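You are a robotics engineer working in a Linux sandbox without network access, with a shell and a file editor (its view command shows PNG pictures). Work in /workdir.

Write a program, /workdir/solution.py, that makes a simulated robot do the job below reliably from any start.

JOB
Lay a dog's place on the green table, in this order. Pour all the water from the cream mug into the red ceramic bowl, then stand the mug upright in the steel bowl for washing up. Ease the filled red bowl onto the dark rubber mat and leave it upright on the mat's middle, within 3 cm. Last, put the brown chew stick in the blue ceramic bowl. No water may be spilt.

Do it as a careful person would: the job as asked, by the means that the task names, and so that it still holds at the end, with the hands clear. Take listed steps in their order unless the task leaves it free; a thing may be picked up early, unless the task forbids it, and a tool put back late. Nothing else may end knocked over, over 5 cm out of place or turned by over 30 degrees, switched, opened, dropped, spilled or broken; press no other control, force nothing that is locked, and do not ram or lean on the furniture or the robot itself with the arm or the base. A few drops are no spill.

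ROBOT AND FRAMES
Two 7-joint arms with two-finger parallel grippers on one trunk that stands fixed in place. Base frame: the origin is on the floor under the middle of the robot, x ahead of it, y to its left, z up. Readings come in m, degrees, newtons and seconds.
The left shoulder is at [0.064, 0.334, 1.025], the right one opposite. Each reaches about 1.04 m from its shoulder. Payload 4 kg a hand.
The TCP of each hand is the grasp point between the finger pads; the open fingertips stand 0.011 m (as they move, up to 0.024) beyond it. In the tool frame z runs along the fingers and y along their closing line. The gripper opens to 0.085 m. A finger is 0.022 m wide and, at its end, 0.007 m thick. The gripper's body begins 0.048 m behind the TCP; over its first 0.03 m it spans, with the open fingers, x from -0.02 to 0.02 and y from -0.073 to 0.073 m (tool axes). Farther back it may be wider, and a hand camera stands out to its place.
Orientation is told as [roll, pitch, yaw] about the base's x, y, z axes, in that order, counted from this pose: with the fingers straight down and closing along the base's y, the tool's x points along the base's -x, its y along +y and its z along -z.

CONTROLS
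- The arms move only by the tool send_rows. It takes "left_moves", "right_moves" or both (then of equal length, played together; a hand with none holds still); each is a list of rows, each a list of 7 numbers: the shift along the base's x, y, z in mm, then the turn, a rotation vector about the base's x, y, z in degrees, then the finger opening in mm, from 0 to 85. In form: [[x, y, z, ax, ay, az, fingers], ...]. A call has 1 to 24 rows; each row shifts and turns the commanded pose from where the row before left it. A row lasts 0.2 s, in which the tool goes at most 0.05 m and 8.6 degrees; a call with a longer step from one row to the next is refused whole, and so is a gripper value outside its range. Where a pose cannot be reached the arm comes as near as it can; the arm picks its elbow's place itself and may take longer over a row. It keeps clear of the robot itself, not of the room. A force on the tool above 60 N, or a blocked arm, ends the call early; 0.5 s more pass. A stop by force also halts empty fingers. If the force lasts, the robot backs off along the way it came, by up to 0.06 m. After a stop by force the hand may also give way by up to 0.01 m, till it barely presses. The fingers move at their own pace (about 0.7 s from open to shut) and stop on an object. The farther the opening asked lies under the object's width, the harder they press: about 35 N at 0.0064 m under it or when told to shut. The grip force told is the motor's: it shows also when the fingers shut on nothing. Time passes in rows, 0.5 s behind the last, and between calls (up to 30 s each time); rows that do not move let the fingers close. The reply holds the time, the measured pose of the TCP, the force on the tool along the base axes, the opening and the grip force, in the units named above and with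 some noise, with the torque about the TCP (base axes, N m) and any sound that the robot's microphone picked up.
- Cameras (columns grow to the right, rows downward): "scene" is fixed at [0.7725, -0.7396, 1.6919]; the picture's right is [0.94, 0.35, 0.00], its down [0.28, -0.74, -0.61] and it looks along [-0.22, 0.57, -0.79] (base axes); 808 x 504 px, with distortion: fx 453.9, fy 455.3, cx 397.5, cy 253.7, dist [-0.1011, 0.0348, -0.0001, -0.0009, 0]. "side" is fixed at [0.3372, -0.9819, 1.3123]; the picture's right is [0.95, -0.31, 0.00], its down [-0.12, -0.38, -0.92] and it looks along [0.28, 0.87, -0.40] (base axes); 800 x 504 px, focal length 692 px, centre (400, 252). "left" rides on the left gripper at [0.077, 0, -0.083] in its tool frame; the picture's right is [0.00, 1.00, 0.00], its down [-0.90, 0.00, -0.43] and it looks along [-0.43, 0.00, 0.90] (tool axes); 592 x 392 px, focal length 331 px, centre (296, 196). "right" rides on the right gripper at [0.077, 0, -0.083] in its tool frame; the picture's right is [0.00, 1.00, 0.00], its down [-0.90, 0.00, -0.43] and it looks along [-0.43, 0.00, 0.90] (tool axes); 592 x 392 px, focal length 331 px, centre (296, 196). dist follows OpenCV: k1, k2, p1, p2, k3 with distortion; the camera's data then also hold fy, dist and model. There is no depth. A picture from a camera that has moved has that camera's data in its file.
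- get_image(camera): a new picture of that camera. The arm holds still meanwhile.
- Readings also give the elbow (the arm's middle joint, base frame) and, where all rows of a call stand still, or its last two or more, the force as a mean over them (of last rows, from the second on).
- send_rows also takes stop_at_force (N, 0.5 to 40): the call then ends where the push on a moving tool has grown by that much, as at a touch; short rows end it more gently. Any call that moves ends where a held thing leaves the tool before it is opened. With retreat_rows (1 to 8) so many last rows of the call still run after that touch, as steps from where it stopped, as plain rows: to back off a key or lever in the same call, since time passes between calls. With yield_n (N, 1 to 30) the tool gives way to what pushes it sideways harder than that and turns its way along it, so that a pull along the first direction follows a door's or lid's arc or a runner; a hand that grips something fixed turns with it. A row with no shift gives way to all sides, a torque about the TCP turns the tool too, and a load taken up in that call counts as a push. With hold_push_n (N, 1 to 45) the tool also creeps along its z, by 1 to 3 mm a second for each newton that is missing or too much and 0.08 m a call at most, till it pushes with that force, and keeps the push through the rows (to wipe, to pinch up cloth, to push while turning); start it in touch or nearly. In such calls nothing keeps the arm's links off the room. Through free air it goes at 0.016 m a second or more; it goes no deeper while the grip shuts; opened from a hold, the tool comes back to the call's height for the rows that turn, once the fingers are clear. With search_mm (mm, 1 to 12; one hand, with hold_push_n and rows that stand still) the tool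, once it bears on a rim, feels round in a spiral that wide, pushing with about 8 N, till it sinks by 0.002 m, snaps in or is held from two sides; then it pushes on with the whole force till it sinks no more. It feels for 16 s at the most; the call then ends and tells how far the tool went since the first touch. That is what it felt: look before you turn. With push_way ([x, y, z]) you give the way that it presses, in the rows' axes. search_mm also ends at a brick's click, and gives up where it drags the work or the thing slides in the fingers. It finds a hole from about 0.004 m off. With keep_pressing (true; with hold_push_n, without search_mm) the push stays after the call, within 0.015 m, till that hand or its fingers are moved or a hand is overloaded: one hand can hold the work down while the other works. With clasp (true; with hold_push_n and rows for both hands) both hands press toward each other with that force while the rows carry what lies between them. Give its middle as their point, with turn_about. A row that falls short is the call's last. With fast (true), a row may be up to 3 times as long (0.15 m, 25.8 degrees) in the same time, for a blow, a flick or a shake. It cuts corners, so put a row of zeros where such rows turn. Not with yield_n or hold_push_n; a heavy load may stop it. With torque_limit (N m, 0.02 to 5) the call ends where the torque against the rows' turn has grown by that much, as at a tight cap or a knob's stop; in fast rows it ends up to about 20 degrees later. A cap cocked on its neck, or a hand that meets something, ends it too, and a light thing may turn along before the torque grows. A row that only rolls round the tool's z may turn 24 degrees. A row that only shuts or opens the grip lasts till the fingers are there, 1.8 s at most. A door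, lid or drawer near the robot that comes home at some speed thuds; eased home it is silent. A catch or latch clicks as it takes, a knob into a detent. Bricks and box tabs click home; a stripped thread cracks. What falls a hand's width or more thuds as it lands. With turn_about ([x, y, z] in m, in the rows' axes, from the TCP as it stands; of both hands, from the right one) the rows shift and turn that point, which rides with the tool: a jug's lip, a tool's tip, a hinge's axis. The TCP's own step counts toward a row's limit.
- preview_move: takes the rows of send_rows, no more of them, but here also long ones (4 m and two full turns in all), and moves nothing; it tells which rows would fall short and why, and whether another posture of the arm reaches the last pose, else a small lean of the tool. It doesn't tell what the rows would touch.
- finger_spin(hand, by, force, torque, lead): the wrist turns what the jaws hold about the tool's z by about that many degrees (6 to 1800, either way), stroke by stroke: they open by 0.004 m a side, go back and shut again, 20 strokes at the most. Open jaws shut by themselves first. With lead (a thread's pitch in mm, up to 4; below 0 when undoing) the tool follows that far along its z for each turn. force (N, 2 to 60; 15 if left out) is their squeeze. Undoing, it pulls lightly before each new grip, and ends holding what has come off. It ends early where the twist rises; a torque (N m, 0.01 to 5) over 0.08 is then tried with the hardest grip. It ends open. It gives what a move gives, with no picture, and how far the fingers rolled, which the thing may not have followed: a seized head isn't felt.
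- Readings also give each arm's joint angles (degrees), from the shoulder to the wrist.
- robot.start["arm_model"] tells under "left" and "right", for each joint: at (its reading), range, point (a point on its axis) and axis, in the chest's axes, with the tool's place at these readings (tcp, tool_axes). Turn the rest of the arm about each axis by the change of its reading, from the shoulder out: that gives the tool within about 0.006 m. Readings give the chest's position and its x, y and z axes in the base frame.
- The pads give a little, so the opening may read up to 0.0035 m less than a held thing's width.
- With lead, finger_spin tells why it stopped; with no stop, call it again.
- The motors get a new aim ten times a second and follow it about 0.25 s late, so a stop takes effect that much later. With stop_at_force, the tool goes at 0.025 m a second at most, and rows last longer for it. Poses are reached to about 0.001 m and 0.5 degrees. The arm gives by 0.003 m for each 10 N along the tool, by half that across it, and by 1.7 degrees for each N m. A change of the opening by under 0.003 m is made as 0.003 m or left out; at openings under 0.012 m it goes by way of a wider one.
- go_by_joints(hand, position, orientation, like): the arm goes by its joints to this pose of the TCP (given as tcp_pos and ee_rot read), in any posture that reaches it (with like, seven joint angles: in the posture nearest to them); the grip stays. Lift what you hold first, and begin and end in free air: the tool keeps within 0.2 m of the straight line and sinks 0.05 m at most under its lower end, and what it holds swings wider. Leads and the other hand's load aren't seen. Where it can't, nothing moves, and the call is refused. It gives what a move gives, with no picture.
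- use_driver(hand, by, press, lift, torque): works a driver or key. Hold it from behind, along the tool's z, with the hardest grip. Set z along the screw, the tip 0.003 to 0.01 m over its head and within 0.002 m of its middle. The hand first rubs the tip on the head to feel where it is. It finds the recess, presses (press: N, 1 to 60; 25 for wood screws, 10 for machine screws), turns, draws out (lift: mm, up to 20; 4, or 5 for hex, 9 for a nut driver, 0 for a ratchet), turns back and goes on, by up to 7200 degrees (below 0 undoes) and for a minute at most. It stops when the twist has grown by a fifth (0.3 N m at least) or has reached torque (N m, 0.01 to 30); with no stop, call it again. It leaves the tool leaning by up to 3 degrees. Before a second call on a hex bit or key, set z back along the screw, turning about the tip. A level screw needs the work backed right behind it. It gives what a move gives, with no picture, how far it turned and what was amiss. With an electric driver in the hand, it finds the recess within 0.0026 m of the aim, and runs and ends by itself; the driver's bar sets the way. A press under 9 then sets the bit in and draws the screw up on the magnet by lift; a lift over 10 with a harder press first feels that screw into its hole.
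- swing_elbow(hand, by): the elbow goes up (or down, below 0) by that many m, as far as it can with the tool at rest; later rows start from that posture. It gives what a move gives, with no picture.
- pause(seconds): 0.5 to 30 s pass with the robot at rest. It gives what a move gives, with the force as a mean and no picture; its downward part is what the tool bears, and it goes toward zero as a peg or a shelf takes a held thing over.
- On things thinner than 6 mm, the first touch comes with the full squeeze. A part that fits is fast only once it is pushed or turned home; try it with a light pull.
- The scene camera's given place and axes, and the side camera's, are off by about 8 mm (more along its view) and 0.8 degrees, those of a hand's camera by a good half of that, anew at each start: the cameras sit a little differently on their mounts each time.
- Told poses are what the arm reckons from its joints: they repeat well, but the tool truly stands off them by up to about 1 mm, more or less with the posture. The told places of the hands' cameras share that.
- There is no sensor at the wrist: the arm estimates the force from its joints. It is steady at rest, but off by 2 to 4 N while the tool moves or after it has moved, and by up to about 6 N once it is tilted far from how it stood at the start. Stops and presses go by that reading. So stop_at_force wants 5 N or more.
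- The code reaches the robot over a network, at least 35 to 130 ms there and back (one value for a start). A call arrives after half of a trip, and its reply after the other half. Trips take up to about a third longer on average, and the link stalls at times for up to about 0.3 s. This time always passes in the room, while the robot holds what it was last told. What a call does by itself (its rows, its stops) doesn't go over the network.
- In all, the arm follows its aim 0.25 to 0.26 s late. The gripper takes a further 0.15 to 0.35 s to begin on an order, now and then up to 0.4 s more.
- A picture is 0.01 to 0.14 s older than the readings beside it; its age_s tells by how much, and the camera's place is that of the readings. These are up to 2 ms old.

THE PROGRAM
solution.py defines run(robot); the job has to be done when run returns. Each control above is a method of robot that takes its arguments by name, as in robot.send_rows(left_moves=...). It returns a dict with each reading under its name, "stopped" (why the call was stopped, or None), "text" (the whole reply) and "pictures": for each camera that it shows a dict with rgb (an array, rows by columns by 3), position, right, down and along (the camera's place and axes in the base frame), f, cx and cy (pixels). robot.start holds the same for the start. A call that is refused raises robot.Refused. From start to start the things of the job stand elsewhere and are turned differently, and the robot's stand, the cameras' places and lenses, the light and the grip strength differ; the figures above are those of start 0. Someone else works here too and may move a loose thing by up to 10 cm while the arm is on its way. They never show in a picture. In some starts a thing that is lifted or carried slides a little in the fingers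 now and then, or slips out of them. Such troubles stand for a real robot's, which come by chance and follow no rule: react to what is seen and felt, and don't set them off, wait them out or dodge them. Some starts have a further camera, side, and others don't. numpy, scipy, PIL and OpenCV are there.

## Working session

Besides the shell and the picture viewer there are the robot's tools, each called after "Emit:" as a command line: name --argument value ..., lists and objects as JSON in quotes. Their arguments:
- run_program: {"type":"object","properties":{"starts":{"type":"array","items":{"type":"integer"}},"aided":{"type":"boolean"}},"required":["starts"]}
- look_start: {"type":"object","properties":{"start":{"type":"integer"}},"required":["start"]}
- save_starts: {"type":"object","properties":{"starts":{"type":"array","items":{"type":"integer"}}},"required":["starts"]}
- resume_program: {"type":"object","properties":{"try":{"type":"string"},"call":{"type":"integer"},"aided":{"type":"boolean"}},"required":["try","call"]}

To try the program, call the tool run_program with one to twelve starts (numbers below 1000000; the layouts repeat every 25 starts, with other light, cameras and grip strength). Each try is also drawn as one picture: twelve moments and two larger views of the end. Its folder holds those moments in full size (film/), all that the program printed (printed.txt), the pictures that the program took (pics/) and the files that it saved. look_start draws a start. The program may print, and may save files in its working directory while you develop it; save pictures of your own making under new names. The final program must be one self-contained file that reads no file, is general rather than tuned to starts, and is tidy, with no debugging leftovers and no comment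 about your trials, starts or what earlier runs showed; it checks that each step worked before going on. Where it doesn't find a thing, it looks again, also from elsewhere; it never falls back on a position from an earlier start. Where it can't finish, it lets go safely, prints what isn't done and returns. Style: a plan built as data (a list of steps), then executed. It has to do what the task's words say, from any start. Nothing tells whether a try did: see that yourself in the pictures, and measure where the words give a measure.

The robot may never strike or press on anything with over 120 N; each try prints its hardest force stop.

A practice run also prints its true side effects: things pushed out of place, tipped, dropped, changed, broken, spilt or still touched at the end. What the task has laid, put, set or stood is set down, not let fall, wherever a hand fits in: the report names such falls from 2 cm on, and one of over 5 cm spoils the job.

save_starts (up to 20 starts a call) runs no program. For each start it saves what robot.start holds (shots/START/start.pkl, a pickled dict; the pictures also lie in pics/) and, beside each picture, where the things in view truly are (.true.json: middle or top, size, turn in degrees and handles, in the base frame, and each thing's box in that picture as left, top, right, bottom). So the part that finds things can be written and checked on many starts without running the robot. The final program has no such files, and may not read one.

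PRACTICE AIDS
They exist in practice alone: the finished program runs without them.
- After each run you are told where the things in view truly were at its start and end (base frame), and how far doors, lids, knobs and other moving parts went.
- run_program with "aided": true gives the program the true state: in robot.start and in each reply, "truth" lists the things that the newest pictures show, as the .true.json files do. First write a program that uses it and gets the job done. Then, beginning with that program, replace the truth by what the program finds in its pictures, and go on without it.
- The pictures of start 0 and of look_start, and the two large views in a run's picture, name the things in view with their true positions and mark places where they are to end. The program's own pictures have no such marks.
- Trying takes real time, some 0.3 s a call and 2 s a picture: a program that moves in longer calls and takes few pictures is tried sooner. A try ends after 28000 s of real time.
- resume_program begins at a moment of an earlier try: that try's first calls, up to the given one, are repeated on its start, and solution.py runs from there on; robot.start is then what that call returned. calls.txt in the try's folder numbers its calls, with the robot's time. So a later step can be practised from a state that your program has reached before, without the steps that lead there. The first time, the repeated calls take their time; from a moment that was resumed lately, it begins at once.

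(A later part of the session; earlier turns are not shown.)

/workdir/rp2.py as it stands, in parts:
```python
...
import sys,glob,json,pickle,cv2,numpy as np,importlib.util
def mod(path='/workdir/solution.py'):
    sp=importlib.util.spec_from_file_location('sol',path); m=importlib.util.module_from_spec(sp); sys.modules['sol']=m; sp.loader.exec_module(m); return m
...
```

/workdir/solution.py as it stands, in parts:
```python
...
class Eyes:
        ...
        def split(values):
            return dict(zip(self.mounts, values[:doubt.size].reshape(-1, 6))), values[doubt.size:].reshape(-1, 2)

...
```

```bash
cd /workdir && cmp solution.py old/final_v7.py && echo same && python3 - <<'EOF'
import glob,json,cv2,numpy as np
from rp2 import mod
m=mod('solution.py'); tiles=[]
for d in sorted(glob.glob('runs/053_*')):
    fs=sorted(glob.glob(d+'/pics/*_left.png')); f=fs[-2]
    im=cv2.imread(f); im=np.clip((im/255.)**0.8*255,0,255).astype(np.uint8)
    cv2.putText(im,d.split('start')[-1],(5,20),0,0.7,(0,255,255),2); tiles.append(im)
cv2.imwrite('v/end053.png',np.vstack([np.hstack(tiles[k:k+3]) for k in range(0,12,3)]))
EOF
```

```text
same
```

View /workdir/v/end053.png

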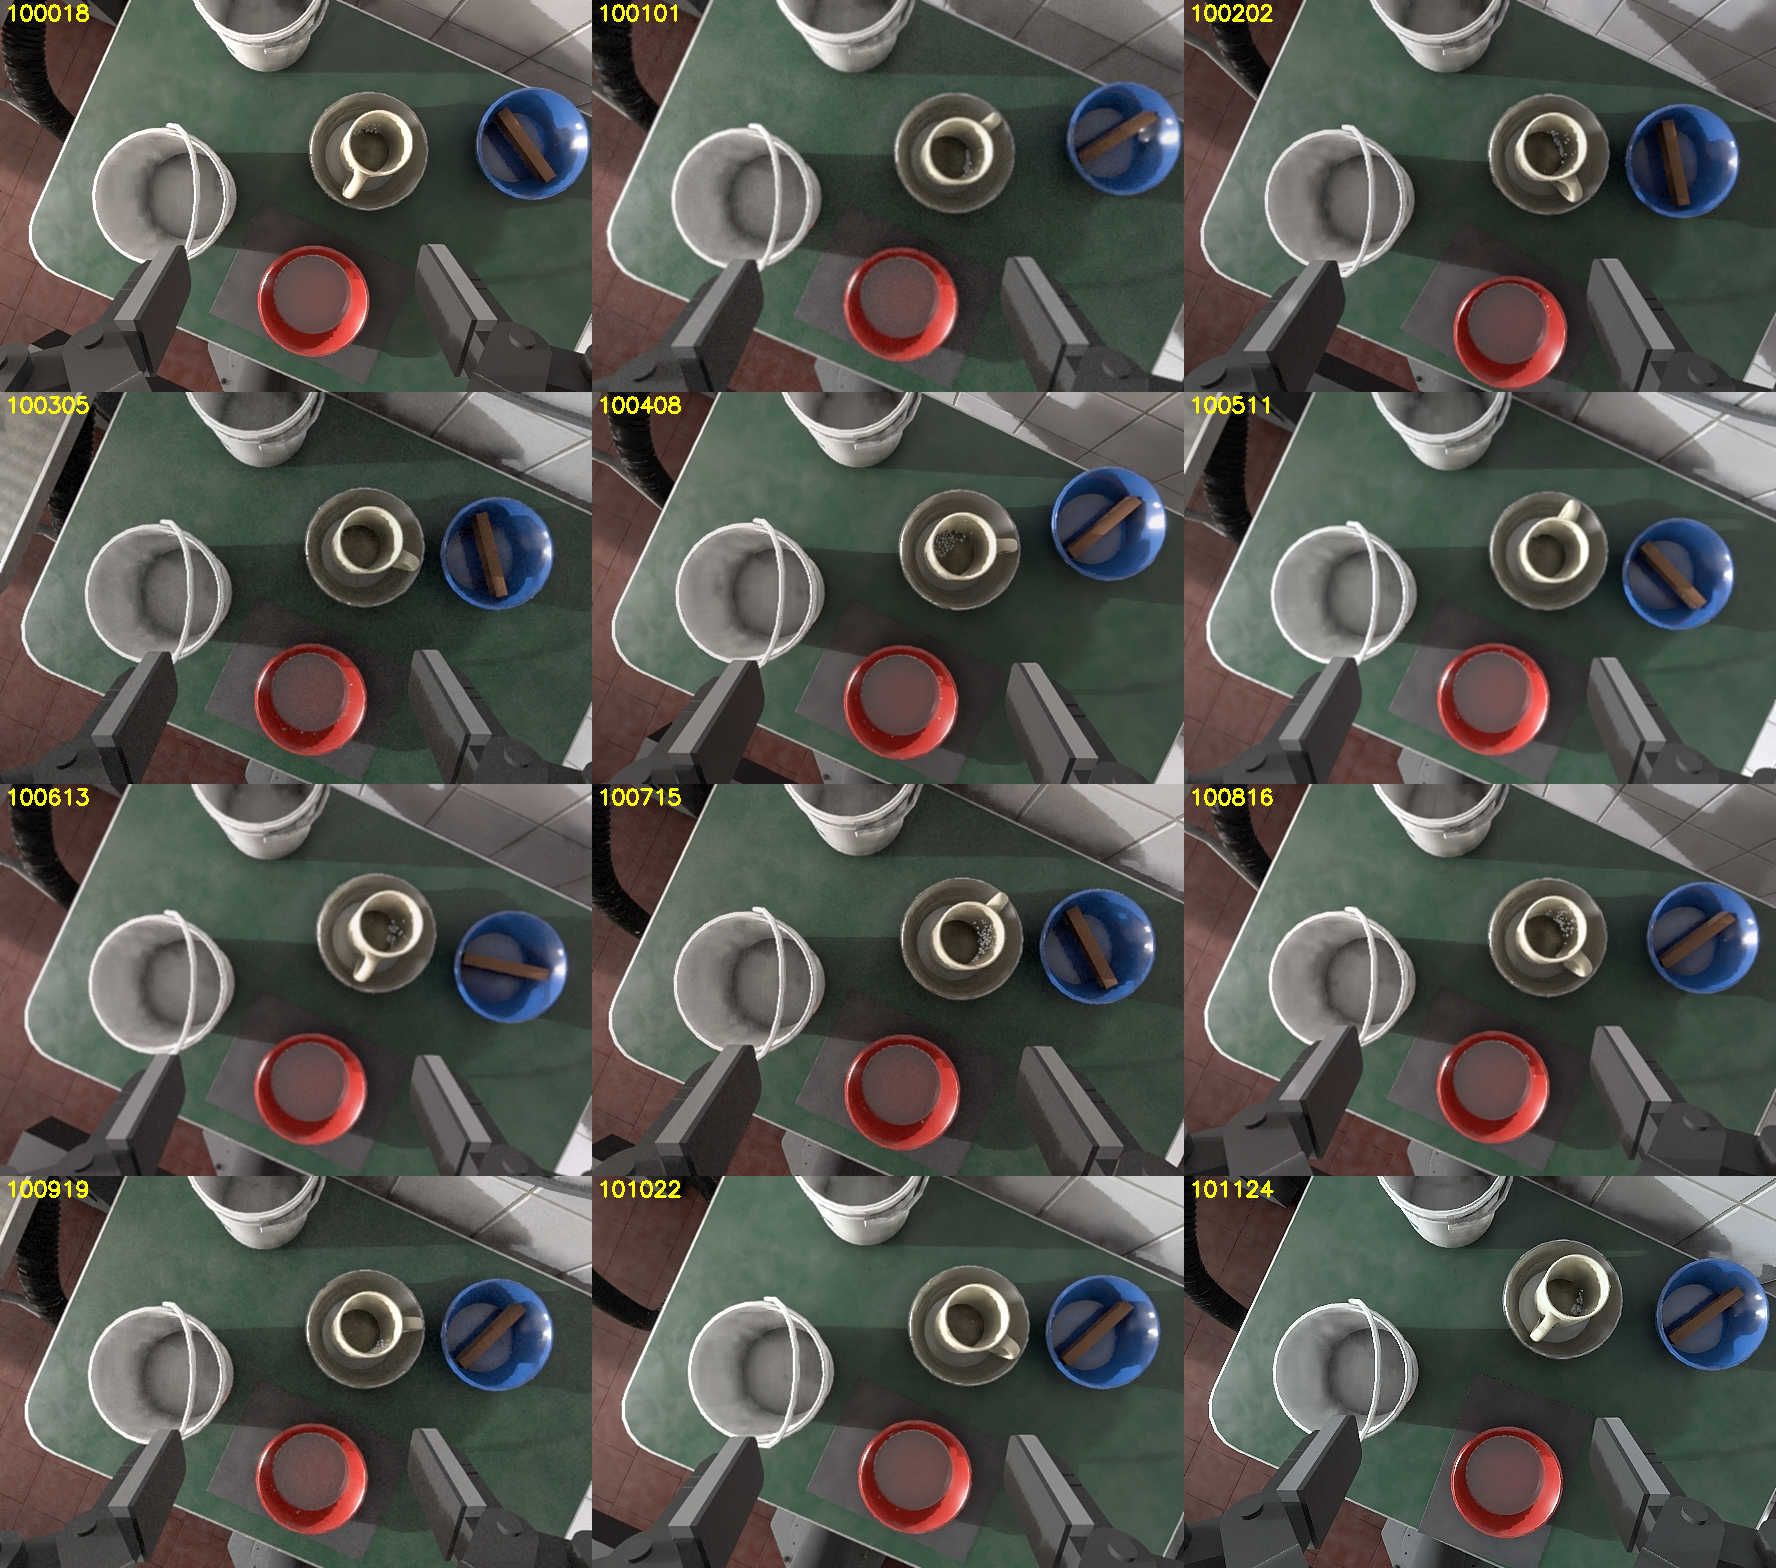

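Emit:
run_program --starts '[110000,110103,110204,110306,110407,110509,110610,110712,110814,110917,111020,111121]'

```text
start 110000: the program ran to its end; ended at 356 s after 183 calls; force stops 0; side effects: none; picture: runs/054_start110000/film.png
truly, at the start (base frame, m): mug middle [0.488, -0.396, 0.847], turned -39.0 degrees; dog bowl middle [0.67, -0.305, 0.822], turned 180.0 degrees; dog bowl middle [0.78, -0.055, 0.824], turned 180.0 degrees; counter mat middle [0.56, -0.075, 0.801], turned -90.0 degrees; chew stick middle [0.912, -0.417, 0.807], turned -149.0 degrees; dog bowl middle [0.891, -0.257, 0.822], turned 70.0 degrees; bath front flap middle [0.378, -0.591, 0.801], turned to -0.0 degrees (shut 0.0, open 88.0); coat mask pail handle middle [0.629, 0.12, 0.937], turned to 42.3 degrees (shut -100.0, open 100.0)
truly, at the end (base frame, m): mug middle [0.792, -0.057, 0.851], turned -9.0 degrees; dog bowl middle [0.561, -0.077, 0.824], turned -178.0 degrees; dog bowl middle [0.78, -0.055, 0.824], turned 180.0 degrees; counter mat middle [0.56, -0.075, 0.801], turned -90.0 degrees; chew stick middle [0.888, -0.255, 0.825], turned -149.0 degrees; dog bowl middle [0.89, -0.258, 0.822], turned 70.0 degrees; bath front flap middle [0.378, -0.591, 0.801], turned to -0.0 degrees (shut 0.0, open 88.0)
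truly, parts that move: bath front flap turns from 0 (shut) to 88 (open) degrees: -0 at the start, -0 to -0 on the way, -0 at the end; coat mask pail handle turns from -100 (shut) to 100 (open) degrees: 42.3 at the start, 42.3 to 42.3 on the way, 42.3 at the end; coat balm pail handle turns from -100 (shut) to 100 (open) degrees: 100 at the start, 100 to 100 on the way, 100 at the end
look over the table with the hands clear
pour the water into the red bowl
stand the mug in the steel bowl
look over the table with the hands clear
ease the red bowl onto the mat
look over the table with the hands clear
put the stick in the blue bowl
look over the table with the hands clear
the dog's place is laid

start 110103: the program ran to its end; ended at 322 s after 173 calls; force stops 0; side effects: none; picture: runs/054_start110103/film.png
truly, at the start (base frame, m): mug middle [0.482, -0.279, 0.847], turned 21.0 degrees; dog bowl middle [0.67, -0.201, 0.822], turned 180.0 degrees; dog bowl middle [0.821, 0.044, 0.824], turned 5.0 degrees; counter mat middle [0.56, 0.029, 0.801], turned -90.0 degrees; chew stick middle [0.876, -0.269, 0.807], turned 2.0 degrees; dog bowl middle [0.857, -0.144, 0.822], turned -174.0 degrees; coat mask pail handle middle [0.629, 0.224, 0.937], turned to 42.3 degrees (shut -100.0, open 100.0); coat mask pail middle [0.615, 0.259, 0.856], turned -158.0 degrees
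truly, at the end (base frame, m): mug middle [0.834, 0.048, 0.851], turned 23.0 degrees; dog bowl middle [0.559, 0.033, 0.824], turned -177.0 degrees; dog bowl middle [0.821, 0.044, 0.824], turned 5.0 degrees; counter mat middle [0.56, 0.029, 0.801], turned -90.0 degrees; chew stick middle [0.857, -0.142, 0.824], turned 2.0 degrees; dog bowl middle [0.857, -0.144, 0.822], turned -174.0 degrees; bath front flap middle [0.378, -0.591, 0.801], turned to -0.0 degrees (shut 0.0, open 88.0)
truly, parts that move: coat mask pail handle turns from -100 (shut) to 100 (open) degrees: 42.3 at the start, 42.3 to 42.3 on the way, 42.3 at the end; bath front flap turns from 0 (shut) to 88 (open) degrees: -0 at the start, -0 to -0 on the way, -0 at the end; coat balm pail handle turns from -100 (shut) to 100 (open) degrees: 100 at the start, 100 to 100 on the way, 100 at the end
look over the table with the hands clear
pour the water into the red bowl
stand the mug in the steel bowl
look over the table with the hands clear
ease the red bowl onto the mat
look over the table with the hands clear
put the stick in the blue bowl
look over the table with the hands clear
the dog's place is laid

start 110204: the program ran to its end; ended at 322 s after 174 calls; force stops 0; side effects: none; picture: runs/054_start110204/film.png
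truly, at the start (base frame, m): mug middle [0.428, -0.062, 0.847], turned -90.0 degrees; dog bowl middle [0.591, -0.041, 0.822], turned -1.0 degrees; dog bowl middle [0.73, 0.186, 0.824], turned -180.0 degrees; counter mat middle [0.51, 0.166, 0.801], turned -90.0 degrees; chew stick middle [0.799, -0.157, 0.807], turned -102.0 degrees; dog bowl middle [0.8, 0.016, 0.822], turned -180.0 degrees; coat mask pail handle middle [0.579, 0.361, 0.937], turned to 42.3 degrees (shut -100.0, open 100.0); coat mask pail middle [0.565, 0.396, 0.856], turned -158.0 degrees; folding grooming table middle [0.648, 0.186, 0.4], turned -180.0 degrees
truly, at the end (base frame, m): mug middle [0.744, 0.182, 0.851], turned -18.0 degrees; dog bowl middle [0.511, 0.167, 0.824], turned -1.0 degrees; dog bowl middle [0.73, 0.186, 0.824], turned -180.0 degrees; counter mat middle [0.51, 0.166, 0.801], turned -90.0 degrees; chew stick middle [0.802, 0.016, 0.824], turned -102.0 degrees; dog bowl middle [0.8, 0.016, 0.822], turned 180.0 degrees; coat mask pail handle middle [0.579, 0.361, 0.937], turned to 42.3 degrees (shut -100.0, open 100.0); bath front flap middle [0.328, -0.641, 0.801], turned to -0.0 degrees (shut 0.0, open 88.0)
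truly, parts that move: coat mask pail handle turns from -100 (shut) to 100 (open) degrees: 42.3 at the start, 42.3 to 42.3 on the way, 42.3 at the end; bath front flap turns from 0 (shut) to 88 (open) degrees: -0 at the start, -0 to -0 on the way, -0 at the end; coat balm pail handle turns from -100 (shut) to 100 (open) degrees: 100 at the start, 100 to 100 on the way, 100 at the end
look over the table with the hands clear
pour the water into the red bowl
stand the mug in the steel bowl
look over the table with the hands clear
ease the red bowl onto the mat
look over the table with the hands clear
put the stick in the blue bowl
look over the table with the hands clear
the dog's place is laid

start 110306: the program ran to its end; ended at 332 s after 177 calls; force stops 0; side effects: none; picture: runs/054_start110306/film.png
truly, at the start (base frame, m): mug middle [0.5, -0.267, 0.847], turned 150.0 degrees; dog bowl middle [0.67, -0.176, 0.822], turned 180.0 degrees; dog bowl middle [0.78, 0.074, 0.824], turned 180.0 degrees; counter mat middle [0.56, 0.054, 0.801], turned -90.0 degrees; chew stick middle [0.9, -0.276, 0.807], turned -140.0 degrees; dog bowl middle [0.888, -0.134, 0.822], turned 96.0 degrees; coat mask pail handle middle [0.629, 0.249, 0.937], turned to 42.3 degrees (shut -100.0, open 100.0); bath front flap middle [0.378, -0.541, 0.801], turned to -0.0 degrees (shut 0.0, open 88.0)
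truly, at the end (base frame, m): mug middle [0.771, 0.079, 0.851], turned 150.0 degrees; dog bowl middle [0.559, 0.056, 0.824], turned -177.0 degrees; dog bowl middle [0.78, 0.074, 0.824], turned 180.0 degrees; counter mat middle [0.56, 0.054, 0.801], turned -90.0 degrees; chew stick middle [0.888, -0.133, 0.824], turned -140.0 degrees; dog bowl middle [0.889, -0.134, 0.822], turned 96.0 degrees; bath front flap middle [0.378, -0.541, 0.801], turned to -0.0 degrees (shut 0.0, open 88.0)
truly, parts that move: coat mask pail handle turns from -100 (shut) to 100 (open) degrees: 42.3 at the start, 42.3 to 42.3 on the way, 42.3 at the end; bath front flap turns from 0 (shut) to 88 (open) degrees: -0 at the start, -0 to -0 on the way, -0 at the end; coat balm pail handle turns from -100 (shut) to 100 (open) degrees: 100 at the start, 100 to 100 on the way, 100 at the end
look over the table with the hands clear
pour the water into the red bowl
stand the mug in the steel bowl
look over the table with the hands clear
ease the red bowl onto the mat
look over the table with the hands clear
put the stick in the blue bowl
look over the table with the hands clear
the dog's place is laid

start 110407: the program ran to its end; ended at 334 s after 175 calls; force stops 0; side effects: none; picture: runs/054_start110407/film.png
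truly, at the start (base frame, m): mug middle [0.441, -0.283, 0.847], turned 15.0 degrees; dog bowl middle [0.62, -0.186, 0.822], turned 180.0 degrees; dog bowl middle [0.702, 0.062, 0.824], turned -94.0 degrees; counter mat middle [0.51, 0.044, 0.801], turned -90.0 degrees; chew stick middle [0.82, -0.254, 0.807], turned -167.0 degrees; dog bowl middle [0.862, -0.127, 0.822], turned 8.0 degrees; coat mask pail handle middle [0.579, 0.239, 0.937], turned to 42.3 degrees (shut -100.0, open 100.0); coat mask pail middle [0.565, 0.274, 0.856], turned -158.0 degrees; folding grooming table middle [0.648, 0.064, 0.4], turned 180.0 degrees
truly, at the end (base frame, m): mug middle [0.713, 0.069, 0.851], turned 35.0 degrees; dog bowl middle [0.513, 0.045, 0.824], turned -175.0 degrees; dog bowl middle [0.702, 0.062, 0.824], turned -94.0 degrees; counter mat middle [0.51, 0.044, 0.801], turned -90.0 degrees; chew stick middle [0.862, -0.128, 0.824], turned -167.0 degrees; dog bowl middle [0.862, -0.127, 0.822], turned 8.0 degrees; bath front flap middle [0.328, -0.591, 0.801], turned to -0.0 degrees (shut 0.0, open 88.0)
truly, parts that move: coat mask pail handle turns from -100 (shut) to 100 (open) degrees: 42.3 at the start, 42.3 to 42.3 on the way, 42.3 at the end; bath front flap turns from 0 (shut) to 88 (open) degrees: -0 at the start, -0 to -0 on the way, -0 at the end; coat balm pail handle turns from -100 (shut) to 100 (open) degrees: 100 at the start, 100 to 100 on the way, 100 at the end
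look over the table with the hands clear
pour the water into the red bowl
stand the mug in the steel bowl
look over the table with the hands clear
ease the red bowl onto the mat
look over the table with the hands clear
put the stick in the blue bowl
look over the table with the hands clear
the dog's place is laid

start 110509: the program ran to its end; ended at 344 s after 188 calls; force stops 0; side effects: none; picture: runs/054_start110509/film.png
truly, at the start (base frame, m): mug middle [0.458, -0.093, 0.847], turned 148.0 degrees; dog bowl middle [0.62, -0.061, 0.822], turned 180.0 degrees; dog bowl middle [0.73, 0.189, 0.824], turned 180.0 degrees; counter mat middle [0.51, 0.169, 0.801], turned -90.0 degrees; chew stick middle [0.819, -0.149, 0.807], turned 16.0 degrees; dog bowl middle [0.8, 0.019, 0.822], turned 180.0 degrees; coat mask pail handle middle [0.579, 0.364, 0.937], turned to 42.3 degrees (shut -100.0, open 100.0); coat mask pail middle [0.565, 0.399, 0.856], turned -158.0 degrees; folding grooming table middle [0.648, 0.189, 0.4], turned 180.0 degrees
truly, at the end (base frame, m): mug middle [0.72, 0.196, 0.851], turned 145.0 degrees; dog bowl middle [0.509, 0.17, 0.824], turned -179.0 degrees; dog bowl middle [0.73, 0.189, 0.824], turned 180.0 degrees; counter mat middle [0.51, 0.169, 0.801], turned -90.0 degrees; chew stick middle [0.8, 0.018, 0.824], turned 16.0 degrees; dog bowl middle [0.8, 0.019, 0.822], turned 180.0 degrees; bath front flap middle [0.328, -0.591, 0.801], turned to -0.0 degrees (shut 0.0, open 88.0); coat mask pail handle middle [0.579, 0.364, 0.937], turned to 42.3 degrees (shut -100.0, open 100.0)
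truly, parts that move: coat mask pail handle turns from -100 (shut) to 100 (open) degrees: 42.3 at the start, 42.3 to 42.3 on the way, 42.3 at the end; bath front flap turns from 0 (shut) to 88 (open) degrees: -0 at the start, -0 to -0 on the way, -0 at the end; coat balm pail handle turns from -100 (shut) to 100 (open) degrees: 100 at the start, 100 to 100 on the way, 100 at the end
look over the table with the hands clear
pour the water into the red bowl
stand the mug in the steel bowl
look over the table with the hands clear
ease the red bowl onto the mat
look over the table with the hands clear
put the stick in the blue bowl
look over the table with the hands clear
the dog's place is laid

start 110610: the program ran to its end; ended at 327 s after 175 calls; force stops 0; side effects: none; picture: runs/054_start110610/film.png
truly, at the start (base frame, m): mug middle [0.459, -0.113, 0.847], turned -177.0 degrees; dog bowl middle [0.636, -0.037, 0.822], turned 169.0 degrees; dog bowl middle [0.73, 0.203, 0.824], turned 180.0 degrees; counter mat middle [0.51, 0.183, 0.801], turned -90.0 degrees; chew stick middle [0.83, -0.135, 0.807], turned 112.0 degrees; dog bowl middle [0.862, 0.022, 0.822], turned 91.0 degrees; coat mask pail handle middle [0.579, 0.378, 0.937], turned to 42.3 degrees (shut -100.0, open 100.0); coat mask pail middle [0.565, 0.413, 0.856], turned -158.0 degrees; folding grooming table middle [0.648, 0.203, 0.4], turned 180.0 degrees
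truly, at the end (base frame, m): mug middle [0.719, 0.203, 0.851], turned -176.0 degrees; dog bowl middle [0.507, 0.179, 0.824], turned 165.0 degrees; dog bowl middle [0.73, 0.203, 0.824], turned 180.0 degrees; counter mat middle [0.51, 0.183, 0.801], turned -90.0 degrees; chew stick middle [0.863, 0.022, 0.824], turned 112.0 degrees; dog bowl middle [0.862, 0.022, 0.822], turned 91.0 degrees; coat mask pail handle middle [0.579, 0.378, 0.937], turned to 42.3 degrees (shut -100.0, open 100.0); bath front flap middle [0.328, -0.591, 0.801], turned to -0.0 degrees (shut 0.0, open 88.0)
truly, parts that move: coat mask pail handle turns from -100 (shut) to 100 (open) degrees: 42.3 at the start, 42.3 to 42.3 on the way, 42.3 at the end; bath front flap turns from 0 (shut) to 88 (open) degrees: -0 at the start, -0 to -0 on the way, -0 at the end; coat balm pail handle turns from -100 (shut) to 100 (open) degrees: 100 at the start, 100 to 100 on the way, 100 at the end
look over the table with the hands clear
pour the water into the red bowl
stand the mug in the steel bowl
look over the table with the hands clear
ease the red bowl onto the mat
look over the table with the hands clear
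put the stick in the blue bowl
look over the table with the hands clear
the dog's place is laid

start 110712: the program ran to its end; ended at 346 s after 174 calls; force stops 0; side effects: none; picture: runs/054_start110712/film.png
truly, at the start (base frame, m): mug middle [0.375, -0.043, 0.847], turned 179.0 degrees; dog bowl middle [0.56, -0.06, 0.822], turned -180.0 degrees; dog bowl middle [0.67, 0.19, 0.824], turned -180.0 degrees; counter mat middle [0.416, 0.159, 0.801], turned -7.0 degrees; chew stick middle [0.748, -0.145, 0.807], turned -89.0 degrees; dog bowl middle [0.74, 0.02, 0.822], turned -180.0 degrees; coat mask pail handle middle [0.519, 0.365, 0.937], turned to 42.3 degrees (shut -100.0, open 100.0)
truly, at the end (base frame, m): mug middle [0.658, 0.19, 0.851], turned 180.0 degrees; dog bowl middle [0.416, 0.159, 0.824], turned 175.0 degrees; dog bowl middle [0.67, 0.19, 0.824], turned 180.0 degrees; counter mat middle [0.416, 0.159, 0.801], turned -7.0 degrees; chew stick middle [0.74, 0.019, 0.824], turned -88.0 degrees; dog bowl middle [0.74, 0.02, 0.822], turned 180.0 degrees; coat mask pail handle middle [0.519, 0.365, 0.937], turned to 42.3 degrees (shut -100.0, open 100.0); bath front flap middle [0.328, -0.541, 0.801], turned to -0.0 degrees (shut 0.0, open 88.0); coat mask pail middle [0.505, 0.4, 0.856], turned -158.0 degrees
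truly, parts that move: coat mask pail handle turns from -100 (shut) to 100 (open) degrees: 42.3 at the start, 42.3 to 42.3 on the way, 42.3 at the end; bath front flap turns from 0 (shut) to 88 (open) degrees: -0 at the start, -0 to -0 on the way, -0 at the end; coat balm pail handle turns from -100 (shut) to 100 (open) degrees: 100 at the start, 100 to 100 on the way, 100 at the end
look over the table with the hands clear
pour the water into the red bowl
stand the mug in the steel bowl
look over the table with the hands clear
ease the red bowl onto the mat
look over the table with the hands clear
put the stick in the blue bowl
look over the table with the hands clear
the dog's place is laid

start 110814: the program ran to its end; ended at 432 s after 211 calls; force stops 0; side effects: none; picture: runs/054_start110814/film.png
truly, at the start (base frame, m): mug middle [0.449, 0.062, 0.847], turned -147.0 degrees; dog bowl middle [0.62, 0.057, 0.822], turned 180.0 degrees; dog bowl middle [0.73, 0.307, 0.824], turned 180.0 degrees; counter mat middle [0.51, 0.287, 0.801], turned -90.0 degrees; chew stick middle [0.76, -0.062, 0.807], turned 40.0 degrees; dog bowl middle [0.854, 0.107, 0.822], turned 77.0 degrees; coat mask pail handle middle [0.579, 0.482, 0.937], turned to 42.3 degrees (shut -100.0, open 100.0); coat mask pail middle [0.565, 0.517, 0.856], turned -158.0 degrees; folding grooming table middle [0.648, 0.307, 0.4], turned 180.0 degrees
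truly, at the end (base frame, m): mug middle [0.721, 0.304, 0.851], turned -155.0 degrees; dog bowl middle [0.509, 0.287, 0.824], turned -175.0 degrees; dog bowl middle [0.73, 0.307, 0.824], turned 180.0 degrees; counter mat middle [0.51, 0.287, 0.801], turned -90.0 degrees; chew stick middle [0.855, 0.107, 0.824], turned 42.0 degrees; dog bowl middle [0.854, 0.107, 0.822], turned 77.0 degrees; coat mask pail handle middle [0.579, 0.482, 0.937], turned to 42.3 degrees (shut -100.0, open 100.0); bath front flap middle [0.328, -0.541, 0.801], turned to -0.0 degrees (shut 0.0, open 88.0)
truly, parts that move: coat mask pail handle turns from -100 (shut) to 100 (open) degrees: 42.3 at the start, 42.3 to 42.3 on the way, 42.3 at the end; bath front flap turns from 0 (shut) to 88 (open) degrees: -0 at the start, -0 to -0 on the way, -0 at the end; coat balm pail handle turns from -100 (shut) to 100 (open) degrees: 100 at the start, 100 to 100 on the way, 100 at the end
look over the table with the hands clear
pour the water into the red bowl
stand the mug in the steel bowl
look over the table with the hands clear
ease the red bowl onto the mat
  setback: the red bowl is sliding out of the fingers
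look over the table with the hands clear
ease the red bowl onto the mat
look over the table with the hands clear
put the stick in the blue bowl
look over the table with the hands clear
the dog's place is laid

start 110917: the program ran to its end; ended at 342 s after 187 calls; force stops 0; side effects: none; picture: runs/054_start110917/film.png
truly, at the start (base frame, m): mug middle [0.455, -0.156, 0.847], turned -101.0 degrees; dog bowl middle [0.61, -0.12, 0.822], turned -92.0 degrees; dog bowl middle [0.73, 0.17, 0.824], turned -180.0 degrees; counter mat middle [0.51, 0.15, 0.801], turned -90.0 degrees; chew stick middle [0.848, -0.188, 0.807], turned 143.0 degrees; dog bowl middle [0.826, -0.035, 0.822], turned 18.0 degrees; coat mask pail handle middle [0.579, 0.345, 0.937], turned to 42.3 degrees (shut -100.0, open 100.0)
truly, at the end (base frame, m): mug middle [0.743, 0.167, 0.851], turned -22.0 degrees; dog bowl middle [0.512, 0.148, 0.824], turned -93.0 degrees; dog bowl middle [0.73, 0.17, 0.824], turned -180.0 degrees; counter mat middle [0.51, 0.15, 0.801], turned -90.0 degrees; chew stick middle [0.826, -0.034, 0.825], turned 173.0 degrees; dog bowl middle [0.826, -0.035, 0.822], turned 18.0 degrees; coat mask pail handle middle [0.579, 0.345, 0.937], turned to 42.3 degrees (shut -100.0, open 100.0); bath front flap middle [0.328, -0.641, 0.801], turned to -0.0 degrees (shut 0.0, open 88.0)
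truly, parts that move: coat mask pail handle turns from -100 (shut) to 100 (open) degrees: 42.3 at the start, 42.3 to 42.3 on the way, 42.3 at the end; bath front flap turns from 0 (shut) to 88 (open) degrees: -0 at the start, -0 to -0 on the way, -0 at the end; coat balm pail handle turns from -100 (shut) to 100 (open) degrees: 100 at the start, 100 to 100 on the way, 100 at the end
look over the table with the hands clear
pour the water into the red bowl
stand the mug in the steel bowl
look over the table with the hands clear
ease the red bowl onto the mat
look over the table with the hands clear
put the stick in the blue bowl
look over the table with the hands clear
the dog's place is laid

start 111020: the program ran to its end; ended at 326 s after 176 calls; force stops 0; side effects: none; picture: runs/054_start111020/film.png
truly, at the start (base frame, m): mug middle [0.457, -0.168, 0.847], turned 103.0 degrees; dog bowl middle [0.616, -0.146, 0.822], turned -176.0 degrees; dog bowl middle [0.728, 0.136, 0.824], turned 82.0 degrees; counter mat middle [0.508, 0.088, 0.801], turned -85.0 degrees; chew stick middle [0.79, -0.198, 0.807], turned 178.0 degrees; dog bowl middle [0.839, -0.073, 0.822], turned -89.0 degrees; coat mask pail handle middle [0.593, 0.315, 0.937], turned to 42.3 degrees (shut -100.0, open 100.0)
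truly, at the end (base frame, m): mug middle [0.726, 0.148, 0.851], turned 102.0 degrees; dog bowl middle [0.508, 0.086, 0.824], turned -176.0 degrees; dog bowl middle [0.728, 0.136, 0.824], turned 81.0 degrees; counter mat middle [0.508, 0.088, 0.801], turned -85.0 degrees; chew stick middle [0.862, 0.0, 0.824], turned -153.0 degrees; dog bowl middle [0.862, 0.0, 0.822], turned -89.0 degrees; shampoo bottle middle [0.19, -0.675, 0.876], turned -180.0 degrees; lid middle [0.015, -0.68, 0.928], turned 180.0 degrees
truly, parts that move: coat mask pail handle turns from -100 (shut) to 100 (open) degrees: 42.3 at the start, 42.3 to 42.3 on the way, 42.3 at the end; coat balm pail handle turns from -100 (shut) to 100 (open) degrees: 100 at the start, 100 to 100 on the way, 100 at the end; bath front flap turns from 0 (shut) to 88 (open) degrees: -0 at the start, -0 to -0 on the way, -0 at the end
look over the table with the hands clear
pour the water into the red bowl
stand the mug in the steel bowl
look over the table with the hands clear
ease the red bowl onto the mat
look over the table with the hands clear
put the stick in the blue bowl
  setback: the blue bowl has been moved
put the stick in the blue bowl
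look over the table with the hands clear
the dog's place is laid

start 111121: the program ran to its end; ended at 323 s after 186 calls; force stops 0; side effects: none; picture: runs/054_start111121/film.png
truly, at the start (base frame, m): mug middle [0.453, -0.275, 0.847], turned 84.0 degrees; dog bowl middle [0.604, -0.267, 0.822], turned 4.0 degrees; dog bowl middle [0.73, 0.019, 0.824], turned 180.0 degrees; counter mat middle [0.51, -0.001, 0.801], turned -90.0 degrees; chew stick middle [0.832, -0.303, 0.807], turned 138.0 degrees; dog bowl middle [0.8, -0.151, 0.822], turned 180.0 degrees; coat mask pail handle middle [0.579, 0.194, 0.937], turned to 42.3 degrees (shut -100.0, open 100.0); coat mask pail middle [0.565, 0.229, 0.856], turned -158.0 degrees; folding grooming table middle [0.648, 0.019, 0.4], turned 180.0 degrees; coat balm pail handle middle [0.871, 0.183, 0.904], turned to 100.0 degrees (shut -100.0, open 100.0); coat balm pail middle [0.845, 0.229, 0.865], turned -150.0 degrees
truly, at the end (base frame, m): mug middle [0.719, 0.023, 0.851], turned 159.0 degrees; dog bowl middle [0.508, -0.001, 0.824], turned 5.0 degrees; dog bowl middle [0.73, 0.019, 0.824], turned 180.0 degrees; counter mat middle [0.51, -0.001, 0.801], turned -90.0 degrees; chew stick middle [0.798, -0.152, 0.824], turned 153.0 degrees; dog bowl middle [0.798, -0.151, 0.822], turned -179.0 degrees; bath front flap middle [0.328, -0.641, 0.801], turned to -0.0 degrees (shut 0.0, open 88.0)
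truly, parts that move: coat mask pail handle turns from -100 (shut) to 100 (open) degrees: 42.3 at the start, 42.3 to 42.3 on the way, 42.3 at the end; coat balm pail handle turns from -100 (shut) to 100 (open) degrees: 100 at the start, 100 to 100 on the way, 100 at the end; bath front flap turns from 0 (shut) to 88 (open) degrees: -0 at the start, -0 to -0 on the way, -0 at the end
look over the table with the hands clear
pour the water into the red bowl
stand the mug in the steel bowl
look over the table with the hands clear
ease the red bowl onto the mat
look over the table with the hands clear
put the stick in the blue bowl
look over the table with the hands clear
the dog's place is laid
```

Emit:
run_program --starts '[111223]'

```text
start 111223: the program ran to its end; ended at 345 s after 174 calls; force stops 0; side effects: none; picture: runs/055_start111223/film.png
truly, at the start (base frame, m): mug middle [0.523, -0.33, 0.847], turned -180.0 degrees; dog bowl middle [0.67, -0.212, 0.822], turned 180.0 degrees; dog bowl middle [0.78, 0.038, 0.824], turned 180.0 degrees; counter mat middle [0.56, 0.018, 0.801], turned -90.0 degrees; chew stick middle [0.883, -0.288, 0.807], turned 53.0 degrees; dog bowl middle [0.85, -0.132, 0.822], turned 180.0 degrees; coat mask pail handle middle [0.629, 0.213, 0.937], turned to 42.3 degrees (shut -100.0, open 100.0); coat mask pail middle [0.615, 0.248, 0.856], turned -158.0 degrees; folding grooming table middle [0.698, 0.038, 0.4], turned 180.0 degrees
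truly, at the end (base frame, m): mug middle [0.769, 0.031, 0.851], turned -164.0 degrees; dog bowl middle [0.56, 0.021, 0.824], turned -180.0 degrees; dog bowl middle [0.78, 0.038, 0.824], turned 180.0 degrees; counter mat middle [0.56, 0.018, 0.801], turned -90.0 degrees; chew stick middle [0.852, -0.132, 0.824], turned 54.0 degrees; dog bowl middle [0.85, -0.132, 0.822], turned 180.0 degrees; bath front flap middle [0.378, -0.591, 0.801], turned to -0.0 degrees (shut 0.0, open 88.0)
truly, parts that move: coat mask pail handle turns from -100 (shut) to 100 (open) degrees: 42.3 at the start, 42.3 to 42.3 on the way, 42.3 at the end; bath front flap turns from 0 (shut) to 88 (open) degrees: -0 at the start, -0 to -0 on the way, -0 at the end; coat balm pail handle turns from -100 (shut) to 100 (open) degrees: 100 at the start, 100 to 100 on the way, 100 at the end
look over the table with the hands clear
pour the water into the red bowl
stand the mug in the steel bowl
look over the table with the hands clear
ease the red bowl onto the mat
look over the table with the hands clear
put the stick in the blue bowl
look over the table with the hands clear
the dog's place is laid
```

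```bash
cd /workdir && cmp solution.py old/final_v7.py && echo "final file unchanged" && wc -l solution.py && grep -nE "open\(|pickle|truth|imwrite|EMULATED|dev_hooks|TODO" solution.py; grep -E "^(import|from) " solution.py | tr '\n' ';'; echo; grep -h "setback" runs/05[345]_*/printed.txt | sort | uniq -c; python3 - <<'EOF'
import glob,cv2,numpy as np
tiles=[]
for d in sorted(glob.glob('runs/05[45]_*')):
    f=sorted(glob.glob(d+'/pics/*_left.png'))[-2]
    im=cv2.resize(np.clip((cv2.imread(f)/255.)**0.8*255,0,255).astype(np.uint8),None,fx=0.75,fy=0.75,interpolation=cv2.INTER_AREA)
    cv2.putText(im,d.split('start')[-1],(5,20),0,0.6,(0,255,255),2); tiles.append(im)
while len(tiles)%4: tiles.append(tiles[0]*0)
cv2.imwrite('v/end054.png',np.vstack([np.hstack(tiles[k:k+4]) for k in range(0,len(tiles),4)]))
EOF
```

```text
final file unchanged
1643 solution.py
from collections import Counter;from dataclasses import dataclass, field, replace;from itertools import product;from typing import Callable;import cv2;import numpy as np;from scipy.optimize import least_squares;from scipy.spatial.transform import Rotation;
      1   setback: stopped in row 6 (left hand): the held thing left the tool; the commanded pose is now the measured one
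      1   setback: the blue bowl has been moved
      1   setback: the mat has been moved, perhaps by the red bowl
      3   setback: the red bowl is sliding out of the fingers
      2   setback: the stick has been moved
```

View /workdir/v/end054.png

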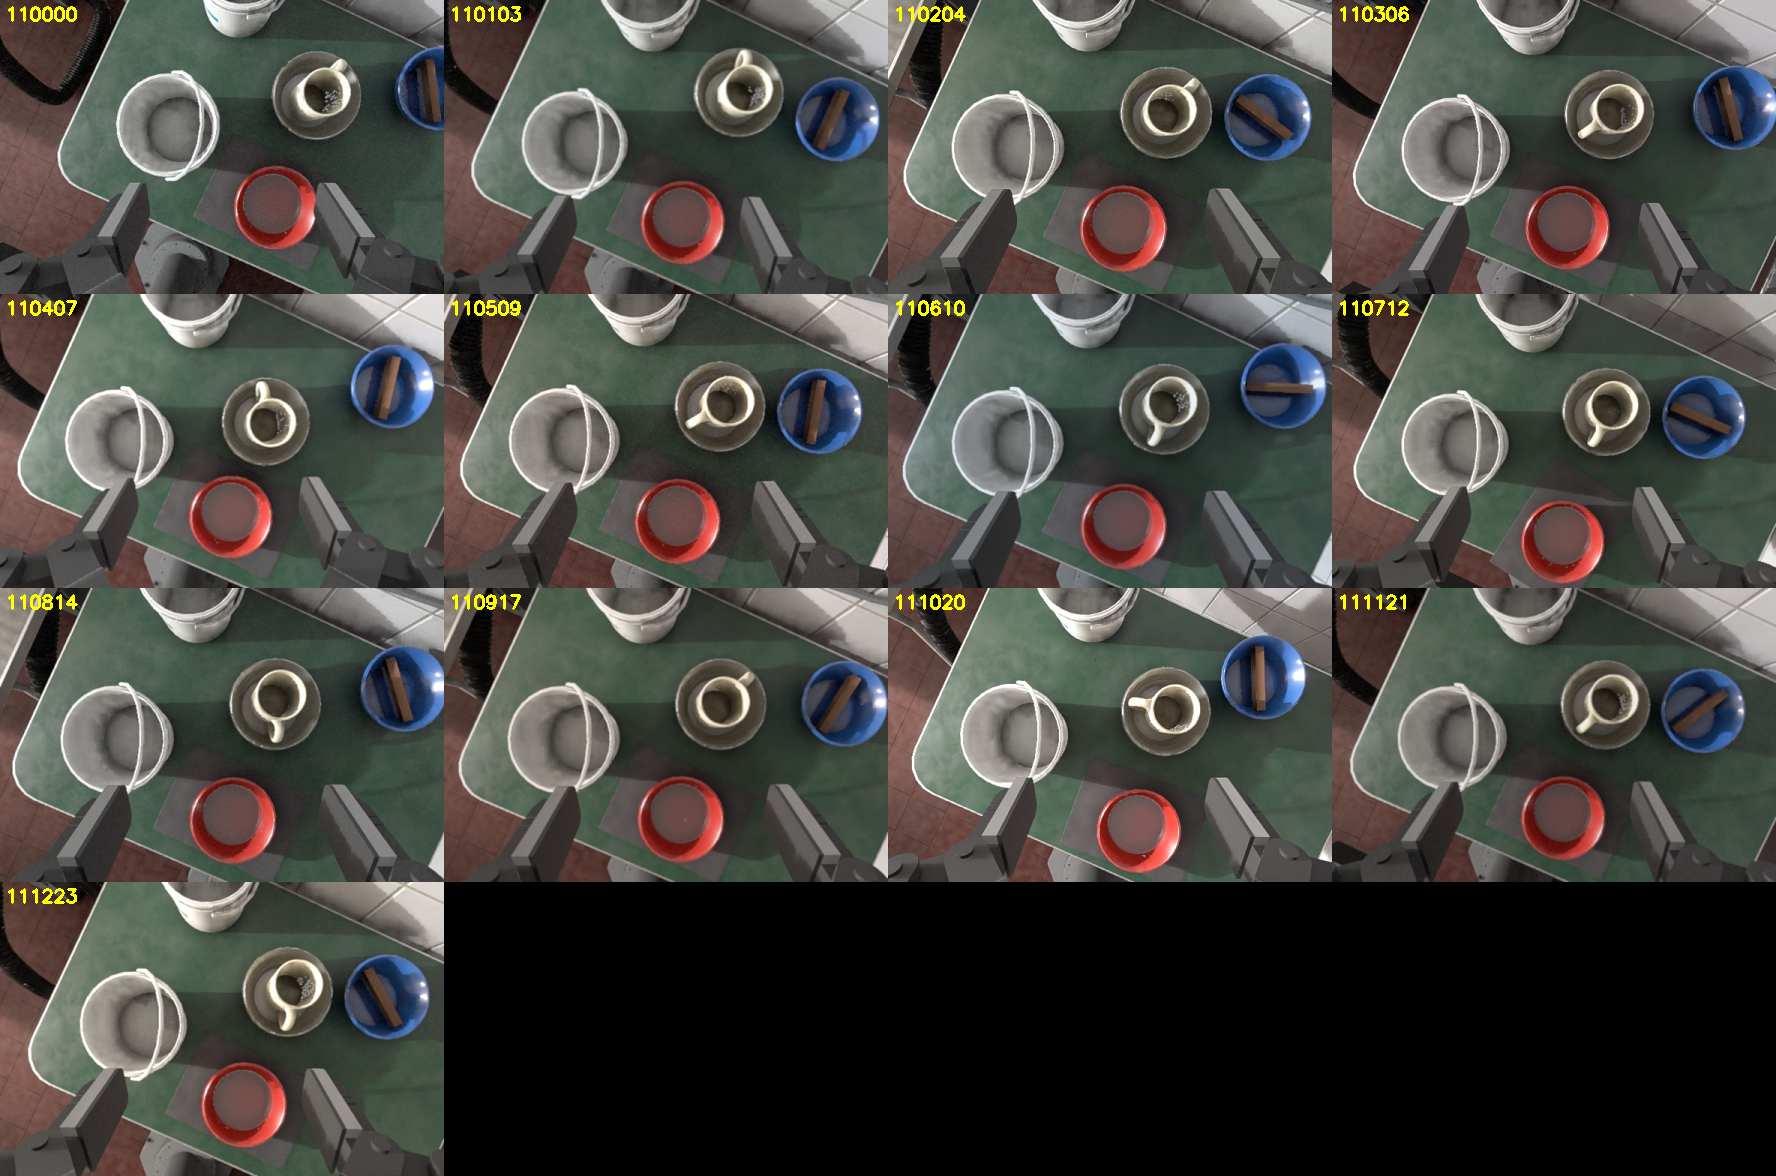

